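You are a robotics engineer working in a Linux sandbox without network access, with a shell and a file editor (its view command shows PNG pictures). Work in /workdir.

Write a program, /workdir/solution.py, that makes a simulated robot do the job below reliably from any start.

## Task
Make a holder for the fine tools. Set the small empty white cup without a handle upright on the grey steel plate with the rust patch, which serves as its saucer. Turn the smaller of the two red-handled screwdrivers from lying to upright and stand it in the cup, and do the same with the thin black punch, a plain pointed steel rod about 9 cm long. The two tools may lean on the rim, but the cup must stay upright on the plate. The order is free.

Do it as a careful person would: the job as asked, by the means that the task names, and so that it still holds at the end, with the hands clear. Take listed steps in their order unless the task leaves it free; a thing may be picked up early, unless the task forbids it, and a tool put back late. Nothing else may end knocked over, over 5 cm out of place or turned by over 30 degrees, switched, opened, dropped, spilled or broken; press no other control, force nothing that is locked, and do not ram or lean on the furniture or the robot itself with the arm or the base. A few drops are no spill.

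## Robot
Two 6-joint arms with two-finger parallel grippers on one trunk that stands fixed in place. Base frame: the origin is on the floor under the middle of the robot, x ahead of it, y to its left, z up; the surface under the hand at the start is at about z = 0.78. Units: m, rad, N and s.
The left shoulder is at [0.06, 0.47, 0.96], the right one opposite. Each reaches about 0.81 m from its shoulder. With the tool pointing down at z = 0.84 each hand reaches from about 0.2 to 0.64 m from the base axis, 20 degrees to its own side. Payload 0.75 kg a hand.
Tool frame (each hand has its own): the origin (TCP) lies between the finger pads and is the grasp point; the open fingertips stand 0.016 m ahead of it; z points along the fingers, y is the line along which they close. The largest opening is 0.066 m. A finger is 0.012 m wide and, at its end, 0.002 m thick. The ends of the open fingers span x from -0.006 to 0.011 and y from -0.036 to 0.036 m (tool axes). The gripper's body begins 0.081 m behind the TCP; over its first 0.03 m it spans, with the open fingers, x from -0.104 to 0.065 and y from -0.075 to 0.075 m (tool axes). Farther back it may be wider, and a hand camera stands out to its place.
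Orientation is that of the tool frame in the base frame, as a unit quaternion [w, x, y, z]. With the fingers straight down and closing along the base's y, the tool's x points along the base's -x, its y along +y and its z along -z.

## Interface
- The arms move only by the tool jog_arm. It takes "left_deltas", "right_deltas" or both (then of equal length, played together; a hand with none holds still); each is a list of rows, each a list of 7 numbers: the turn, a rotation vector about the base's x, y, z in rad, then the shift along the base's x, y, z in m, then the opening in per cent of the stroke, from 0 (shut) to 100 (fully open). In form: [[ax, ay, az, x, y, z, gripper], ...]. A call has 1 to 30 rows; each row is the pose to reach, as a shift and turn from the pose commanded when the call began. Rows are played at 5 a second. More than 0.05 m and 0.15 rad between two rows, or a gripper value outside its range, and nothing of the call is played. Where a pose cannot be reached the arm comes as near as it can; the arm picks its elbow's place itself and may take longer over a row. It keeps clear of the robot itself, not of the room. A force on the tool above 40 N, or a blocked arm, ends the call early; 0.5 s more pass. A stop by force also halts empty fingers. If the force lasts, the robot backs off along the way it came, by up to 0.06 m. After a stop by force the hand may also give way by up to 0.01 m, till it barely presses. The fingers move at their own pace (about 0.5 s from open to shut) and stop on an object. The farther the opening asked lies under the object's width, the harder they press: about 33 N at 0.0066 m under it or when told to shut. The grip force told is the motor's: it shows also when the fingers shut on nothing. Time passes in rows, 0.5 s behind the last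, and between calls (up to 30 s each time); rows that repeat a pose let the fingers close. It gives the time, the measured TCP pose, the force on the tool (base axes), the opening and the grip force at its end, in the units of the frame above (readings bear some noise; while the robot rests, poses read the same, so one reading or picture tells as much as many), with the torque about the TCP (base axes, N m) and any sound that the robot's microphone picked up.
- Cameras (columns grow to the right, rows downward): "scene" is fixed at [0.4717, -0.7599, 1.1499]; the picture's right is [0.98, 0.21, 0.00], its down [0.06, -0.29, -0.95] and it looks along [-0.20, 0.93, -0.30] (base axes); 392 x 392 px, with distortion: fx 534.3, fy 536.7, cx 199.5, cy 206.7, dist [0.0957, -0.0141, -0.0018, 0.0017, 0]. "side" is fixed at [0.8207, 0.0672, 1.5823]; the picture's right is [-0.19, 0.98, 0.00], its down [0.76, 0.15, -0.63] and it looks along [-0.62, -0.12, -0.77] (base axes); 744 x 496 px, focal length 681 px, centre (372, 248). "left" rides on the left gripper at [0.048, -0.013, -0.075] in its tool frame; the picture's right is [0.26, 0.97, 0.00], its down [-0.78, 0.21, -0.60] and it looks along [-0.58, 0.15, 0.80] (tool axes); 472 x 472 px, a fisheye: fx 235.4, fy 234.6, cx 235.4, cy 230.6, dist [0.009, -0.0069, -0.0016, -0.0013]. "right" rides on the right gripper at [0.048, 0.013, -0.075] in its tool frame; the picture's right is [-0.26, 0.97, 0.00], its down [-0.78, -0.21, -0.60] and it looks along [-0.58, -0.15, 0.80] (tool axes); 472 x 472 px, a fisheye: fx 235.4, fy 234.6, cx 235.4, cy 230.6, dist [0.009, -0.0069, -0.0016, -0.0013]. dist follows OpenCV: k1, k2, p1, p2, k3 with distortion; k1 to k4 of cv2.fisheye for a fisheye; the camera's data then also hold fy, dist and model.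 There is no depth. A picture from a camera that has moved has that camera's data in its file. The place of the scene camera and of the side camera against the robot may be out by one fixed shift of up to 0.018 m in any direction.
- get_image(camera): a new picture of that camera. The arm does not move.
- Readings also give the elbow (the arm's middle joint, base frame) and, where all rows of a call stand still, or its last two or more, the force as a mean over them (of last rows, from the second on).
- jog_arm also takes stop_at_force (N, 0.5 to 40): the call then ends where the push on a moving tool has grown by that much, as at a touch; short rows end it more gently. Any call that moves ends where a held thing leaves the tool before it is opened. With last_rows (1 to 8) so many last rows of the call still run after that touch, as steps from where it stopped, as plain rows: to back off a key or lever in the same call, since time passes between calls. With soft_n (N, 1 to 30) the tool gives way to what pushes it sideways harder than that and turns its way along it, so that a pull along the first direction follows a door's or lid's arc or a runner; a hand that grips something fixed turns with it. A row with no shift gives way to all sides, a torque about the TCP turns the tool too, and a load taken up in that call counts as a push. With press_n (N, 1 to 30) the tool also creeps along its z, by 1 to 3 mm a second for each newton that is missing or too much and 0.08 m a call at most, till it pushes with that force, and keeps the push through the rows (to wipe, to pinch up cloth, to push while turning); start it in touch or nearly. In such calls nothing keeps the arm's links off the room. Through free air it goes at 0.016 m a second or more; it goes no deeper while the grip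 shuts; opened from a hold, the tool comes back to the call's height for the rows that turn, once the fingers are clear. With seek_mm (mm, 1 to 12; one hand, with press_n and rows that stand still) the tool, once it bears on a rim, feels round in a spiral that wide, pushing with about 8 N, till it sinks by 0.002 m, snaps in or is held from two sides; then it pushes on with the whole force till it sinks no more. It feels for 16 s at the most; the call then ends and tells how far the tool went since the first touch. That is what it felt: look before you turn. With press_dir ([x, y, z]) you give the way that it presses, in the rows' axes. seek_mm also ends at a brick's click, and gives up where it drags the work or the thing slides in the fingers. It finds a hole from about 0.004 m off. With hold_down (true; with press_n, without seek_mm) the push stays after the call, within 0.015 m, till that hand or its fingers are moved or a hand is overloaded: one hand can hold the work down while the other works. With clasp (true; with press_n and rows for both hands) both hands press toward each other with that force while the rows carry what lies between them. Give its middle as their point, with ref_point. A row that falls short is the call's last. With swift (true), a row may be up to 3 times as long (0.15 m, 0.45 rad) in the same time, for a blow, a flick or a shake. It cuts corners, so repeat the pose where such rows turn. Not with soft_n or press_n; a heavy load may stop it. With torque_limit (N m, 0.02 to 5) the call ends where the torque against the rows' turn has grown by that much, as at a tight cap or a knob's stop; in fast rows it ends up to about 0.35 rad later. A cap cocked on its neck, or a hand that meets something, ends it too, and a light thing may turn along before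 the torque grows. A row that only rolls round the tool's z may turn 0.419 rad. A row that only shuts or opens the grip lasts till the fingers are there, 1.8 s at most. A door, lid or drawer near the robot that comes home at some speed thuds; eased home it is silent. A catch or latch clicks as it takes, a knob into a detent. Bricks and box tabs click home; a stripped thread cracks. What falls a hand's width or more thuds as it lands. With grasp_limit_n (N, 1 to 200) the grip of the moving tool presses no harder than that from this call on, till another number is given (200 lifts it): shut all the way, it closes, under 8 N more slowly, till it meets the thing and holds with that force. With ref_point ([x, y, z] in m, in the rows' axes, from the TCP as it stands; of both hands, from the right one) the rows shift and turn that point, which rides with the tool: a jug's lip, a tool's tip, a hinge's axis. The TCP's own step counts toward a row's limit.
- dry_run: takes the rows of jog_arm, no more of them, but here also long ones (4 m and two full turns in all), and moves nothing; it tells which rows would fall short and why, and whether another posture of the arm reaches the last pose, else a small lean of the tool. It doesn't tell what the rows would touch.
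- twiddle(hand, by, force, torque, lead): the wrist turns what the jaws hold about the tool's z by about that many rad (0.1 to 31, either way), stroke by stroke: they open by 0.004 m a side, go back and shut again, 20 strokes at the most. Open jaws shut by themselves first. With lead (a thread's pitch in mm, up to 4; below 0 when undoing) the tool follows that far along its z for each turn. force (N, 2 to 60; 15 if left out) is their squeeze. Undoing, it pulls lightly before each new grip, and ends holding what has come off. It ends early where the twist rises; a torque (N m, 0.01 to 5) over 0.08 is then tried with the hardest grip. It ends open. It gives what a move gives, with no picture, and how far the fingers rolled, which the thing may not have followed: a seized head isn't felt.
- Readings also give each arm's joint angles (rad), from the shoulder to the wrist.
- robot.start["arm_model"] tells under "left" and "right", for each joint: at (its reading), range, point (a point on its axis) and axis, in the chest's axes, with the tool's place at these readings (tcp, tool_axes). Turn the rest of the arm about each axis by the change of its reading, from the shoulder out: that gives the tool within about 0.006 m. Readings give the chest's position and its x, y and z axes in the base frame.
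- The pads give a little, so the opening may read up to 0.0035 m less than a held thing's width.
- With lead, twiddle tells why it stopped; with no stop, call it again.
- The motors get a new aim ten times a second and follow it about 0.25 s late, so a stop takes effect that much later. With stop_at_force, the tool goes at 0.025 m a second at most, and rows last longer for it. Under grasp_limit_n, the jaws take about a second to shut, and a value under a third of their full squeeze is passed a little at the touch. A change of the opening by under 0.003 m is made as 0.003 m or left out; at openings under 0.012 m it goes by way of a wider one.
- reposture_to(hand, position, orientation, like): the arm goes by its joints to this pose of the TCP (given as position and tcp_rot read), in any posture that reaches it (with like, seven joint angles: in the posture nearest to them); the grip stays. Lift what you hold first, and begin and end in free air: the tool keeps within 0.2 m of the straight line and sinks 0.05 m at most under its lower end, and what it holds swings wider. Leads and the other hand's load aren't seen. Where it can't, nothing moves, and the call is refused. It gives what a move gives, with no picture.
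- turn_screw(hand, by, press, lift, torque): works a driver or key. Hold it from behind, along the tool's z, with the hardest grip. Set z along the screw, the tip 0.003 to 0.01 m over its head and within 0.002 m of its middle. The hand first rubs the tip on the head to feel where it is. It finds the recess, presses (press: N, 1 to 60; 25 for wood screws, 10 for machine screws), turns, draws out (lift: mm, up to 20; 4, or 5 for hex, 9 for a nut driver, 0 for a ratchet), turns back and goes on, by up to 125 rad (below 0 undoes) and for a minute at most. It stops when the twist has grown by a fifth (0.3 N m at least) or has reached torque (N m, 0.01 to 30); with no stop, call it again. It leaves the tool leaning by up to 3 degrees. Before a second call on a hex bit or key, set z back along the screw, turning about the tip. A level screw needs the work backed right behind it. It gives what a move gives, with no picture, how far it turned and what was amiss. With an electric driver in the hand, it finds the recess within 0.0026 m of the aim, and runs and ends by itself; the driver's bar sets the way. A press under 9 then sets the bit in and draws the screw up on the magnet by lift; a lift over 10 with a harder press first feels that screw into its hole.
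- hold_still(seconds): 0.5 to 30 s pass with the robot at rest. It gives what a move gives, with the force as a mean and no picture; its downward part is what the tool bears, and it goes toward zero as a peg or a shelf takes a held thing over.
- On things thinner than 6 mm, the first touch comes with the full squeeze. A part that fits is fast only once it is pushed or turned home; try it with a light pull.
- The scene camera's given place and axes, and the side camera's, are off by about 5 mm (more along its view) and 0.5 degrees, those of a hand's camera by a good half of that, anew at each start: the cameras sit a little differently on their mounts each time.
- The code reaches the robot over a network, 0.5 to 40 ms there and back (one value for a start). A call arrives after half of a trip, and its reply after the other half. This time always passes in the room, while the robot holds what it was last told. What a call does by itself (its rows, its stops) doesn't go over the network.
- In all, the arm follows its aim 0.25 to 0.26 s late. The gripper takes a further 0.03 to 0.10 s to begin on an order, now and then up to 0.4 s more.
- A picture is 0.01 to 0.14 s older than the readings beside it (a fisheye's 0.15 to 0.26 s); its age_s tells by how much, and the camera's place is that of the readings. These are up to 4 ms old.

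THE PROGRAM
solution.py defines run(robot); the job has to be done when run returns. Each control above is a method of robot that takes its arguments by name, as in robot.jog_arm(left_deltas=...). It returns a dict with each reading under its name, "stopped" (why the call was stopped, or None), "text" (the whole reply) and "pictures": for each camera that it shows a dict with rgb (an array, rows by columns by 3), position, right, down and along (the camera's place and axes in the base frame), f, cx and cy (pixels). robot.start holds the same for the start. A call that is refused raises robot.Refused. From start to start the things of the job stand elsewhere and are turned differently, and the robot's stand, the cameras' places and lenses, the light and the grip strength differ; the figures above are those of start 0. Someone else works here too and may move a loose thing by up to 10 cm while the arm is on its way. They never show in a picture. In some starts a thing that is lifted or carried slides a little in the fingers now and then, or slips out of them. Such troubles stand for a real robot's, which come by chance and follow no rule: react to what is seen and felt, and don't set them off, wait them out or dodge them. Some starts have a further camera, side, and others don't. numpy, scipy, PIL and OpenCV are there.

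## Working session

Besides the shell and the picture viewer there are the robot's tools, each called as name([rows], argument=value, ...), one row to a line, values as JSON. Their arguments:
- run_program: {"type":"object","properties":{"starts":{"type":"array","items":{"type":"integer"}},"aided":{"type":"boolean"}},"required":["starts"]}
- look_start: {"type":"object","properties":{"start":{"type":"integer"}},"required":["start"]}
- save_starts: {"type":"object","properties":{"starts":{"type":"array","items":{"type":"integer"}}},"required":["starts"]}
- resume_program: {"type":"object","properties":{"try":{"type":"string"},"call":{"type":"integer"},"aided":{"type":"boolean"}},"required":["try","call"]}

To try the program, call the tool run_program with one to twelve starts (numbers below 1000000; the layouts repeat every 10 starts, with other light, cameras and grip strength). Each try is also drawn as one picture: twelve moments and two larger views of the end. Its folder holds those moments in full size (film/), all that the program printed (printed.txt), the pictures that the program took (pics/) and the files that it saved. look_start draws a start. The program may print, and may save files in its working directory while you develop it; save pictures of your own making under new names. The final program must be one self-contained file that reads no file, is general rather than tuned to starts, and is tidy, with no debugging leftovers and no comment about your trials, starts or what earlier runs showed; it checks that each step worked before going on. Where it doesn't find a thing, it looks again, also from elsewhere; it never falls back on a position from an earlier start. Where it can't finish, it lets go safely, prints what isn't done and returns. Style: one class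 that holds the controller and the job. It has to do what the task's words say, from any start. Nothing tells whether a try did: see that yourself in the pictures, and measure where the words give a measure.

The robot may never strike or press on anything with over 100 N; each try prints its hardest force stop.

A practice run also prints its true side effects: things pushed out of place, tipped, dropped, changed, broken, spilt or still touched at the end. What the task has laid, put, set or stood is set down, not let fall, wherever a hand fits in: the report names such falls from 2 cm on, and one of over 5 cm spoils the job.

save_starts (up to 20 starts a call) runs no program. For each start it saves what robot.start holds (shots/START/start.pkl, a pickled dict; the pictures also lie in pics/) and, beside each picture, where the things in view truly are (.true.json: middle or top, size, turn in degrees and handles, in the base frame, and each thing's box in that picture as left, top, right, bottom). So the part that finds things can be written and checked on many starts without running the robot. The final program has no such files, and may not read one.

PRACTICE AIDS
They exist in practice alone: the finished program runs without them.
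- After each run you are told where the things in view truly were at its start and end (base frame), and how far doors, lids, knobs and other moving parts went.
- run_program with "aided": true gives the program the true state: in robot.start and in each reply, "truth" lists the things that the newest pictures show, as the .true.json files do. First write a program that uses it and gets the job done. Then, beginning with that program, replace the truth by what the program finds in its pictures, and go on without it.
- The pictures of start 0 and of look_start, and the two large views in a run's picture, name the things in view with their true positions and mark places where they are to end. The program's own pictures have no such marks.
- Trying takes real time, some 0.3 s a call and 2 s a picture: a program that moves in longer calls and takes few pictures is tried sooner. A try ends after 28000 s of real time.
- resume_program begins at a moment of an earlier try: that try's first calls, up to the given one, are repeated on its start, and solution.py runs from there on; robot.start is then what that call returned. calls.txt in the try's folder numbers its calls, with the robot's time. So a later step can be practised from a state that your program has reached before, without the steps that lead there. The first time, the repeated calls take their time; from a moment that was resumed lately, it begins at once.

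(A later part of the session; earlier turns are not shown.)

```bash
cd /workdir && cat src/b_see.py
```

```text
# -------------------------------------------------------------------------------- perception
# A thing is found by laying its model over a picture in many poses at once and scoring how well
# the picture bears each out.  Its marks are the cup's base and rim, the plate's middle, or a
# tool's butt and tip.

SEARCH_CELL = 0.003
NEARBY = 0.015  # the radius of a search that only confirms a known place


def thing_at(marks, quality=0.0, **more):
    return SimpleNamespace(marks=np.array(marks), quality=quality, **more)


def tube(ends, radius):
    """Points round both ends of a cylinder."""
    first = unit(np.cross(ends[1] - ends[0], [0.36, 0.48, 0.8]))
    second = unit(np.cross(ends[1] - ends[0], first))
    ring = level(np.arange(0, 2 * np.pi, np.pi / 8))[:, :2] @ np.array([first, second])
    return np.concatenate([end + radius * ring for end in ends])


def solid(name, marks):
    return tube(marks, CUP_RADIUS if name == "cup" else TOOLS[name].radius)


def over_plate(plate, points, margin=0.0):
    local = (points - plate.marks[0]) @ plate.axes
    return (np.abs(local[..., :2]) < PLATE_SIZE / 2 - margin).all(-1)


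def layers(view, hidden, *images):
    """Stacks images with a last layer that tells what neither fingers nor hidden solids cover."""
    return np.dstack([*images, view.free * ~covered(view, hidden, 3)]).astype(np.float32)


def ramp(value, low, high):
    return np.clip((value - low) / (high - low), 0, 1)


def all_pairs(first, second):
    """Each row of first joined with each row, or number, of second."""
    return np.c_[np.repeat(first, len(second), 0),
                 second[np.tile(np.arange(len(second)), len(first))]]


def climb(score, pose, steps):
    """Improves a pose by trying all sums of the steps, which shrink when none helps."""
    moves = np.array(list(product((0, -1, 1), repeat=len(steps)))) @ steps
    for size, reach in ((1, 0.002), (0.5, 0.0014), (0.25, 0.0008), (0.1, 0.0008)):
        for _ in range(12):
            scores = score(pose + size * moves, reach)
            pose = pose + size * moves[scores.argmax()]
            if scores.argmax() == 0:
                break
    return scores.max(), pose


def best_fit(score, seeds, steps, tries=3):
    """Climbs from the best few seeds that lie apart; returns score and pose of the winner."""
    scores = np.concatenate([score(seeds[i:i + 2000], 0.002) for i in range(0, len(seeds), 2000)])
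    fits = []
    while len(fits) < tries and scores.max() > -np.inf:
        seed = seeds[scores.argmax()]
        fits.append(climb(score, seed, steps))
        scores[gap(seeds, seed) < 0.015] = -np.inf
    return max(fits, key=lambda fit: fit[0])


def search_places(view, z, known, radius):
    """A grid of places at height z, and which are well in view and within radius of known."""
    grid = bench_grid(SEARCH_CELL, z)
    wanted = (footprint(view, grid) < 0.003) & (sample(view, view.free, grid) > 0.5)
    if known is not None:
        wanted = (wanted | (radius == NEARBY)) & (gap(grid, known.marks.mean(0)) < radius)
    return grid, wanted


def colour_share(view, image, body):
    _, colour, free = np.moveaxis(sample(view, image, body), -1, 0)
    return ((colour * free).sum(-1) + 0.3) / (free.sum(-1) + 0.4)


def agreement(view, image, outline, reach, least_seen):
    """The share of each outline at which the image steps up, looking reach to both sides of it.

    An outline is its points, their outward directions, and points that show the thing's colour."""
    edge, normal, body = outline
    pixels = to_pixels(view, edge)
    across = to_pixels(view, edge + reach * normal) - pixels + 1e-6
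    across *= np.maximum(1, 1.2 / np.linalg.norm(across, axis=-1, keepdims=True))
    inner, outer = read_pixels(image, pixels - across), read_pixels(image, pixels + across)
    seen = inner[..., 2] * outer[..., 2]
    found = (seen * np.maximum(np.tanh(inner[..., 0] - outer[..., 0]), -0.3)).sum(-1)
    share = found / np.maximum(seen.sum(-1), least_seen * seen.shape[-1])
    return share * np.minimum(colour_share(view, image, body) / 0.75, 1)


def cup_outline(poses, camera):
    """A pose is the middle of the rim and the lean of the axis along x and y."""
    rim = poses[:, None, :3]
    axis = unit(np.concatenate([poses[:, None, 3:], np.ones((len(poses), 1, 1))], -1))
    toward = camera - rim - ((camera - rim) * axis).sum(-1, keepdims=True) * axis + 1e-9
    tangent = np.arccos(np.minimum(CUP_RADIUS / np.linalg.norm(toward, axis=-1), 1))
    far = tangent + (2 * np.pi - 2 * tangent) * np.linspace(0, 1, 18)
    lip = np.tile(np.arange(20) * np.pi / 10, (len(poses), 1))
    angle = np.c_[far, lip, tangent * np.repeat([1, -1], 7), tangent * np.linspace(-0.9, 0.9, 8)]
    radial = (np.cos(angle)[..., None] * unit(toward)
              + np.sin(angle)[..., None] * np.cross(axis, unit(toward)))
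    radius = np.repeat([CUP_RADIUS, CUP_BORE, CUP_RADIUS], [18, 20, 22])[:, None]
    depth = np.r_[np.zeros(38), np.tile(np.linspace(0.1, 0.9, 7), 2), np.full(8, 0.99)]
    edge = rim + radius * radial - (depth * (tangent > 0))[..., None] * CUP_HEIGHT * axis
    body = np.concatenate([rim + 0.0255 * radial[:, 18:38:3],
                           rim + CUP_RADIUS * radial[:, -6:-2] - 0.04 * axis], 1)
    return edge, np.where(radius == CUP_BORE, -radial, radial), body


def cup_image(view, hidden):
    white = (np.abs(view.green) < 0.17) & (np.abs(view.warm - 0.12) < 0.2) & (view.light > -0.1)
    return layers(view, hidden, view.light / 0.25 - np.clip(view.green, 0, 1) / 0.4, white)


def fit_cup(view, image, rims, least_seen, oddness=lambda rims: 0):
    """Fits the cup, its height and lean left free, from the best of these places of its rim."""
    def score(poses, reach):
        return (agreement(view, image, cup_outline(poses, view.position), reach, least_seen)
                - 0.45 * np.hypot(*poses[:, 3:].T) - oddness(poses[:, :3]))

    rim = best_fit(score, all_pairs(rims, np.zeros((1, 2))), 0.002 * np.eye(5)[:2])[1][:3]
    steps = np.diag([0.002, 0.002, 0, 0.04, 0.04])
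    steps[2, :3] = 0.003 * unit(view.position - rim)
    leans = np.array(list(product(np.linspace(-0.3, 0.3, 9), repeat=2)))
    quality, pose = best_fit(score, all_pairs(rim[None], leans), steps)
    return thing_at([pose[:3] - CUP_HEIGHT * unit(np.r_[pose[3:], 1]), pose[:3]], quality)


def find_cup(view, known, radius, hidden, plate):
    """The cup, standing on the bench or on the plate."""
    def oddness(rims):
        floor = BENCH_Z + (0 if plate is None else PLATE_HEIGHT * over_plate(plate, rims))
        return 5 * np.minimum(np.abs(rims[:, 2] - CUP_HEIGHT - floor), 0.01)

    image = cup_image(view, hidden)
    rims = np.concatenate([grid[wanted] for grid, wanted in (
        search_places(view, BENCH_Z + floor + CUP_HEIGHT, known, radius)
        for floor in (0, PLATE_HEIGHT))])
    if len(rims):
        rims = rims[colour_share(view, image, rims[:, None] + 0.0255 * level(np.arange(6))) > 0.6]
    return fit_cup(view, image, rims, 0.7, oddness) if len(rims) else None


def find_held_cup(view, rim):
    """The cup in the fingers, which may have slid from where its rim is thought."""
    shifts = np.array(list(product(*2 * [np.arange(-0.009, 0.01, 0.003)],
                                   np.arange(-0.021, 0.007, 0.003))))
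    return fit_cup(view, cup_image(view, ()), rim + shifts, 0.6)


def plate_outline(poses, camera):
    """A pose is x, y and yaw.  Sides that face the camera end at the bench, others at the top."""
    centre = np.c_[poses[:, :2], np.full(len(poses), BENCH_Z + PLATE_HEIGHT)][:, None]
    axes = np.stack([level(poses[:, 2]), level(poses[:, 2] + np.pi / 2)], 1)
    outward = np.repeat([[1, 0], [-1, 0], [0, 1], [0, -1]], 9, axis=0)
    spots = outward + np.abs(outward[:, ::-1]) * np.tile(np.linspace(-0.88, 0.88, 9), 4)[:, None]
    edge, normal = centre + spots * PLATE_SIZE / 2 @ axes, outward @ axes
    edge[..., 2] -= PLATE_HEIGHT * (((camera - edge) * normal).sum(-1) > 0)
    return edge, normal, centre + spots[::2] * PLATE_SIZE * 0.42 @ axes


def find_plate(view, known, radius, hidden):
    """The plate: a grey rectangle round a patch of rust, or close to where it is known to be."""
    grey = (np.abs(view.green + 0.04) < 0.17) & (np.abs(view.warm - 0.14) < 0.14) & (view.light > 0)
    rust = (np.abs(view.green + 0.5) < 0.3) & (np.abs(view.warm - 0.3) < 0.15)
    image = layers(view, hidden, -np.clip(view.green, 0, 1) / 0.15, grey)
    grid, wanted = search_places(view, BENCH_Z + PLATE_HEIGHT, known, radius)
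    if radius != NEARBY:
        wanted = grown(wanted & (sample(view, rust.astype(np.float32), grid) > 0.9), 10)
    if not wanted[::2, ::2].any():
        return None
    seeds = all_pairs(grid[::2, ::2][wanted[::2, ::2]][:, :2], np.radians(np.arange(0, 180, 7.5)))
    seeds = seeds[colour_share(view, image, plate_outline(seeds, view.position)[2]) > 0.6]
    if not len(seeds):
        return None

    def score(poses, reach):
        return agreement(view, image, plate_outline(poses, view.position), 1.7 * reach,
                         0.5 if radius == NEARBY else 0.65)

    quality, (x, y, yaw) = best_fit(score, seeds, np.diag([0.003, 0.003, 0.05]))
    return thing_at([(x, y, BENCH_Z + PLATE_HEIGHT)], quality, axes=rot_z(yaw))


def tool_image(view, name, hidden):
    """Layers: three colour measures; the colour of the tool's body; that of any part of it."""
    grey = ramp(np.abs(view.green + 0.02), 0.24, 0.1) * ramp(np.abs(view.warm - 0.1), 0.3, 0.18)
    if name == "punch":
        anywhere = grey * ramp(view.light, 0.95, 0.65)
        body = anywhere * ramp(view.green, 0.16, 0.06)
    else:
        body = ramp(view.green, -0.15, -0.55) * ramp(view.warm + 0.3 * view.green, 0.2, 0.05)
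        anywhere = np.maximum(body, grey * ramp(view.light, 0.1, 0.4))
    return layers(view, hidden, view.green / 0.15, view.warm / 0.15, view.light / 0.4,
                  body, anywhere)


def standing_out(colours, flanks):
    """From 0 to 1: how far colours are from every blend of the two flanks beside them."""
    offset, span = colours - flanks[..., :1, :], flanks[..., 1:, :] - flanks[..., :1, :]
    share = np.clip((offset * span).sum(-1) / ((span * span).sum(-1) + 1e-6), 0, 1)
    return ramp(np.linalg.norm(offset - share[..., None] * span, axis=-1), 0.4, 1.3)


def likeness(view, image, name, butt, way, reach, least_seen, on_mat):
    """How well the picture matches the silhouette of a tool, for many butts and ways to the tip.

    A pixel counts as tool if it has the tool's colour and stands out from the flanks beside it.
    on_mat is the share of the tool that should have the mat beside it."""
    kind, coarse = TOOLS[name], reach > 0.0015
    along = np.arange(-0.007, kind.length + 0.008, 0.0066 if coarse else 0.002)[:, None]
    across = (kind.radius + 0.0045) * np.linspace(-1, 1, 5 if coarse else 13)
    middle = butt[:, None] + along * way[:, None]
    sight = middle - view.position
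    side = unit(np.cross(way[:, None], sight))
    soft = 0.5 * reach + 0.7 * np.linalg.norm(sight, axis=-1)[..., None] / view.focal[0]
    seen = sample(view, image, middle[:, :, None] + across[:, None] * side[:, :, None])
    flanks, spine = seen[:, :, [0, -1]], len(across) // 2
    found = seen[..., 4] * standing_out(seen[..., :3], flanks[..., :3])

    def band(offset, low, high):
        return (np.tanh((offset - low) / soft) - np.tanh((offset - high) / soft)) / 2

    def mean(values, low, high):
        weight = free * ((along > low) & (along < high)) + 1e-6
        return (weight * values).sum(1) / weight.sum(1)

    radius = np.interp(along, *kind.profile)
    shape = band(across, -radius, radius) * band(along, 0, kind.length)
    stress = np.where((along < 0.006) | (along > kind.length - 0.02), 2.0, 1.0)
    free = seen[..., 5].min(2, keepdims=True)
    telling = stress * free * (1 - 0.8 * (seen[..., 4] - found)[:, :, spine, None])
    shown, whole = (telling * shape ** 2).sum((1, 2)), (stress * shape ** 2).sum((1, 2))
    misfit = (telling * (found - shape) ** 2).sum((1, 2))
    body = mean(seen[:, :, spine], 0.1 * kind.body, 0.9 * kind.body)
    point = mean(seen[:, :, spine, 4:5], kind.length - 0.024, kind.length - 0.006)[:, 0]
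    mat_beside = mean(flanks[..., 0] > 0.6, 0, kind.length).mean(1)
    return ((shown - misfit) / np.maximum(shown, least_seen * whole)
            - ramp(body[:, 3], 0.7, 0.2) - 0.15 * ramp(point, 0.5, 0.1)
            - 0.4 * ramp(np.abs(0.4 * body[:, 2] - kind.light) - kind.light_range, 0, 0.3)
            - 0.6 * ramp(mean(flanks[..., 3], 0, kind.body).max(1), 0.2, 0.7)
            - 0.6 * ramp(0.75 * on_mat - mat_beside, 0, 0.5))


def resting(kind, poses, plate):
    """Butts and ways of a tool that lies at x, y and yaw: on the bench, the plate, or both."""
    way = level(poses[:, 2])
    butt = np.c_[poses[:, :2], np.full(len(poses), BENCH_Z + kind.radius)] - kind.body / 2 * way
    if plate is None:
        return butt, way, 1.0
    along = np.linspace(0, kind.length, 23)
    over = over_plate(plate, butt[:, None] + along[:, None] * way[:, None])
    rest = along[np.where(over, np.abs(along - kind.balance), np.inf).argmin(1)]
    flat = over[:, np.abs(along - kind.balance).argmin()]
    low_end = np.where(rest > kind.balance, 0, kind.length)
    slope = np.where(over.any(1) & ~flat, PLATE_HEIGHT / (rest - low_end + 1e-9), 0)
    butt[:, 2] += np.where(flat, PLATE_HEIGHT, -slope * low_end)
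    return butt, unit(way + slope[:, None] * UP), 1 - over.mean(1)


def lying_seeds(view, image, name, known, radius, plate):
    """Poses in which a lying tool's body would cover a slender patch of its colour."""
    kind = TOOLS[name]
    grid, wanted = search_places(view, BENCH_Z + kind.radius, known, radius)
    colour = sample(view, image, grid)[..., 3]
    slender = (colour > 0.5) & (cv2.blur(colour, (7, 7)) < 0.7)
    if plate is not None and name == "punch":
        slender |= over_plate(plate, grid, -0.006) & (sample(view, view.light, grid) < 0.25)
    seeds = all_pairs(grid[wanted & slender][:, :2], np.radians(np.arange(0, 360, 5)))
    if not len(seeds):
        return seeds
    butt, way, _ = resting(kind, seeds, None)
    along = kind.body * np.linspace(0.1, 0.9, 5)[:, None]
    body = sample(view, image, butt[:, None] + along * way[:, None])
    return seeds[(body[..., 3] * body[..., 5]).sum(1) > 0.55 * body[..., 5].sum(1) + 0.3]


def find_lying_tool(view, name, known, radius, hidden, plate):
    """A tool that lies flat.  Near a known place it counts as unmoved if its ends are hidden."""
    kind, image = TOOLS[name], tool_image(view, name, hidden)

    def score(poses, reach):
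        butt, way, on_mat = resting(kind, poses, plate)
        if radius != NEARBY:
            return likeness(view, image, name, butt, way, reach, 0.95, on_mat)
        return (likeness(view, image, name, butt, way, reach, 0.7, on_mat)
                - 12 * np.abs(((butt - known.marks[0]) * way).sum(1)))

    def refine(pose):
        along, across = level(pose[2]), level(pose[2] + np.pi / 2)
        return climb(score, pose, np.array([0.004 * along, 0.001 * across, 0.03 * UP]))

    if radius == NEARBY:
        way = unit(known.marks[1] - known.marks[0])
        shifts = np.arange(-0.008, 0.009, 0.002)[:, None] * np.cross(UP, way)
        seeds = all_pairs((known.marks[0] + kind.body / 2 * way + shifts)[:, :2],
                          bearing(way) + np.radians(np.arange(-12, 13, 3)))
        quality, pose = refine(seeds[score(seeds, 0.002).argmax()])
    else:
        seeds = lying_seeds(view, image, name, known, radius, plate)
        if not len(seeds):
            return None
        pose = best_fit(score, seeds, np.diag([0.002, 0.002, 0.04]))[1]
        quality, pose = max(refine(pose), refine(pose + np.pi * UP), key=lambda fit: fit[0])
    (butt,), (way,), _ = resting(kind, pose[None], plate)
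    return thing_at([butt, butt + kind.length * way], quality)


def evidence(view, image, name, butt, way, start):
    """For many poses of a tool: by how many pixels its spine is borne out, and how many are seen.

    A wrong colour counts against a pose; the right one counts where it stands out from the
    flanks.  So a background of the tool's own colour says nothing either way.  The punch, which
    mirrors the ceiling as it lies, looks black when it is upright."""
    kind = TOOLS[name]
    along = np.linspace(start, min(kind.body, kind.length - 0.01), 36)[:, None]
    spine = butt[:, None] + along * way[:, None]
    side = unit(np.cross(way[:, None], spine - view.position))
    across = np.interp(along, *kind.profile) * [-0.4, 0, 0.4, -1, 1] + [0, 0, 0, -0.003, 0.003]
    pixels = to_pixels(view, spine[:, :, None] + across[..., None] * side[:, :, None])
    core, flanks = np.split(read_pixels(image, pixels), [3], axis=2)
    if name == "punch":
        beside = np.where(flanks[..., 5] > 0.5, flanks[..., 2], flanks[..., ::-1, 2])
        clear = ramp(beside.min(-1, keepdims=True) - core[..., 2], 0.2, 1.0)
        possible = np.maximum(clear, ramp(core[..., 2], -0.6, -1.6))
    else:
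        possible = core[..., 3]
        clear = possible * standing_out(core[..., :3], flanks[..., :3])
    length = core[..., 5].min(-1) * np.linalg.norm(np.gradient(pixels[:, :, 1], axis=1), axis=-1)
    return (length * (clear + possible - 1).mean(-1)).sum(1), length.sum(1)


def cup_wall(view, cup):
    """The pixels in which the cup's wall hides its inside."""
    points = solid("cup", cup.marks)
    return covered(view, [points], 2) & ~covered(view, [tube(cup.marks, CUP_BORE)[16:]], -1)


def find_held_tool(view, held, tcp, axes, cup):
    """A tool in the fingers, seen from the side: it may have slid and swung about the pinch.

    Its marks, as given and as returned, are in the tool frame.  The third number of a pose takes
    up the small error between the hands.  The cup is given if the tool reaches into it."""
    way, image = unit(held.marks[1] - held.marks[0]), tool_image(view, held.name, ())
    overhang = (PINCH - held.marks[0]) @ way
    if cup is not None:
        image[..., -1] *= ~cup_wall(view, cup)

    def butt_and_way(poses):
        swung = Rotation.from_rotvec(poses[:, 1:2] * [0, -1, 0]).apply(way)
        return held.marks[0] + overhang * way + (poses[:, :1] - overhang) * swung, swung

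    def weigh(poses):
        butt, swung = butt_and_way(poses)
        butt = butt + poses[:, 2:] * np.cross(way, [0, 1, 0])
        return evidence(view, image, held.name, tcp + butt @ axes.T, swung @ axes.T,
                        overhang + 0.01)

    def score(poses, _):
        # Slide and swing mostly go the way of gravity.
        return weigh(poses)[0] - np.maximum(poses * (500, 4, 400), -poses * (2000, 12, 400)).sum(1)

    swings = np.radians(np.arange(-10, 105, 2)) - np.arctan2(way[2], way[0])
    seeds = np.array(list(product((0, 0.005, 0.01), swings, np.arange(-0.006, 0.007, 0.002))))
    pose = climb(score, seeds[score(seeds, None).argmax()], np.diag([0.002, 0.03, 0.002]))[1]
    (butt,), (swung,) = butt_and_way(pose[None])
    (found,), (seen,) = weigh(pose[None])
    return thing_at([butt, butt + TOOLS[held.name].length * swung], found / max(seen, 15))


def find_standing_tool(sightings, name):
    """A tool that stands tip down in the cup.  A sighting is a view and the cup as it shows it."""
    kind, images = TOOLS[name], []
    for view, cup in sightings:
        images.append(tool_image(view, name, ()))
        images[-1][..., -1] *= ~cup_wall(view, cup)
        if name == "punch":
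            images[-1][..., -1] *= ~grown(tool_image(view, "screwdriver", ())[..., 3] > 0.5, 2)

    def butt_and_way(poses, cup):
        foot = cup.marks[0] + np.c_[poses[:, :2], np.full(len(poses), CUP_FLOOR)]
        way = unit(foot - cup.marks[1] - np.c_[poses[:, 2:], np.zeros(len(poses))])
        return foot - kind.length * way, way

    def weigh(poses):
        return np.array([evidence(view, image, name, *butt_and_way(poses, cup), 0.0)
                         for (view, cup), image in zip(sightings, images)])

    def score(poses, _):
        outside = (np.maximum(np.hypot(*poses[:, :2].T) - CUP_BORE, 0)
                   + np.maximum(np.hypot(*poses[:, 2:].T) + kind.radius - CUP_BORE, 0))
        return weigh(poses)[:, 0].sum(0) - 5000 * outside

    feet = np.array(list(product(np.arange(-0.021, 0.022, 0.0035), repeat=2)))
    leans = (CUP_BORE - kind.radius) * level(np.radians(np.arange(0, 360, 10)))[:, :2]
    seeds = np.r_[all_pairs(feet, leans), np.c_[feet, feet]]  # on the rim, or balanced upright
    pose = best_fit(score, seeds, 0.002 * np.eye(4), 2)[1]
    (butt,), (way,) = butt_and_way(pose[None], sightings[-1][1])
    found, seen = weigh(pose[None]).sum(0)[:, 0]
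    return thing_at([butt, butt + kind.length * way], found / max(seen, 30 * len(sightings)))
```

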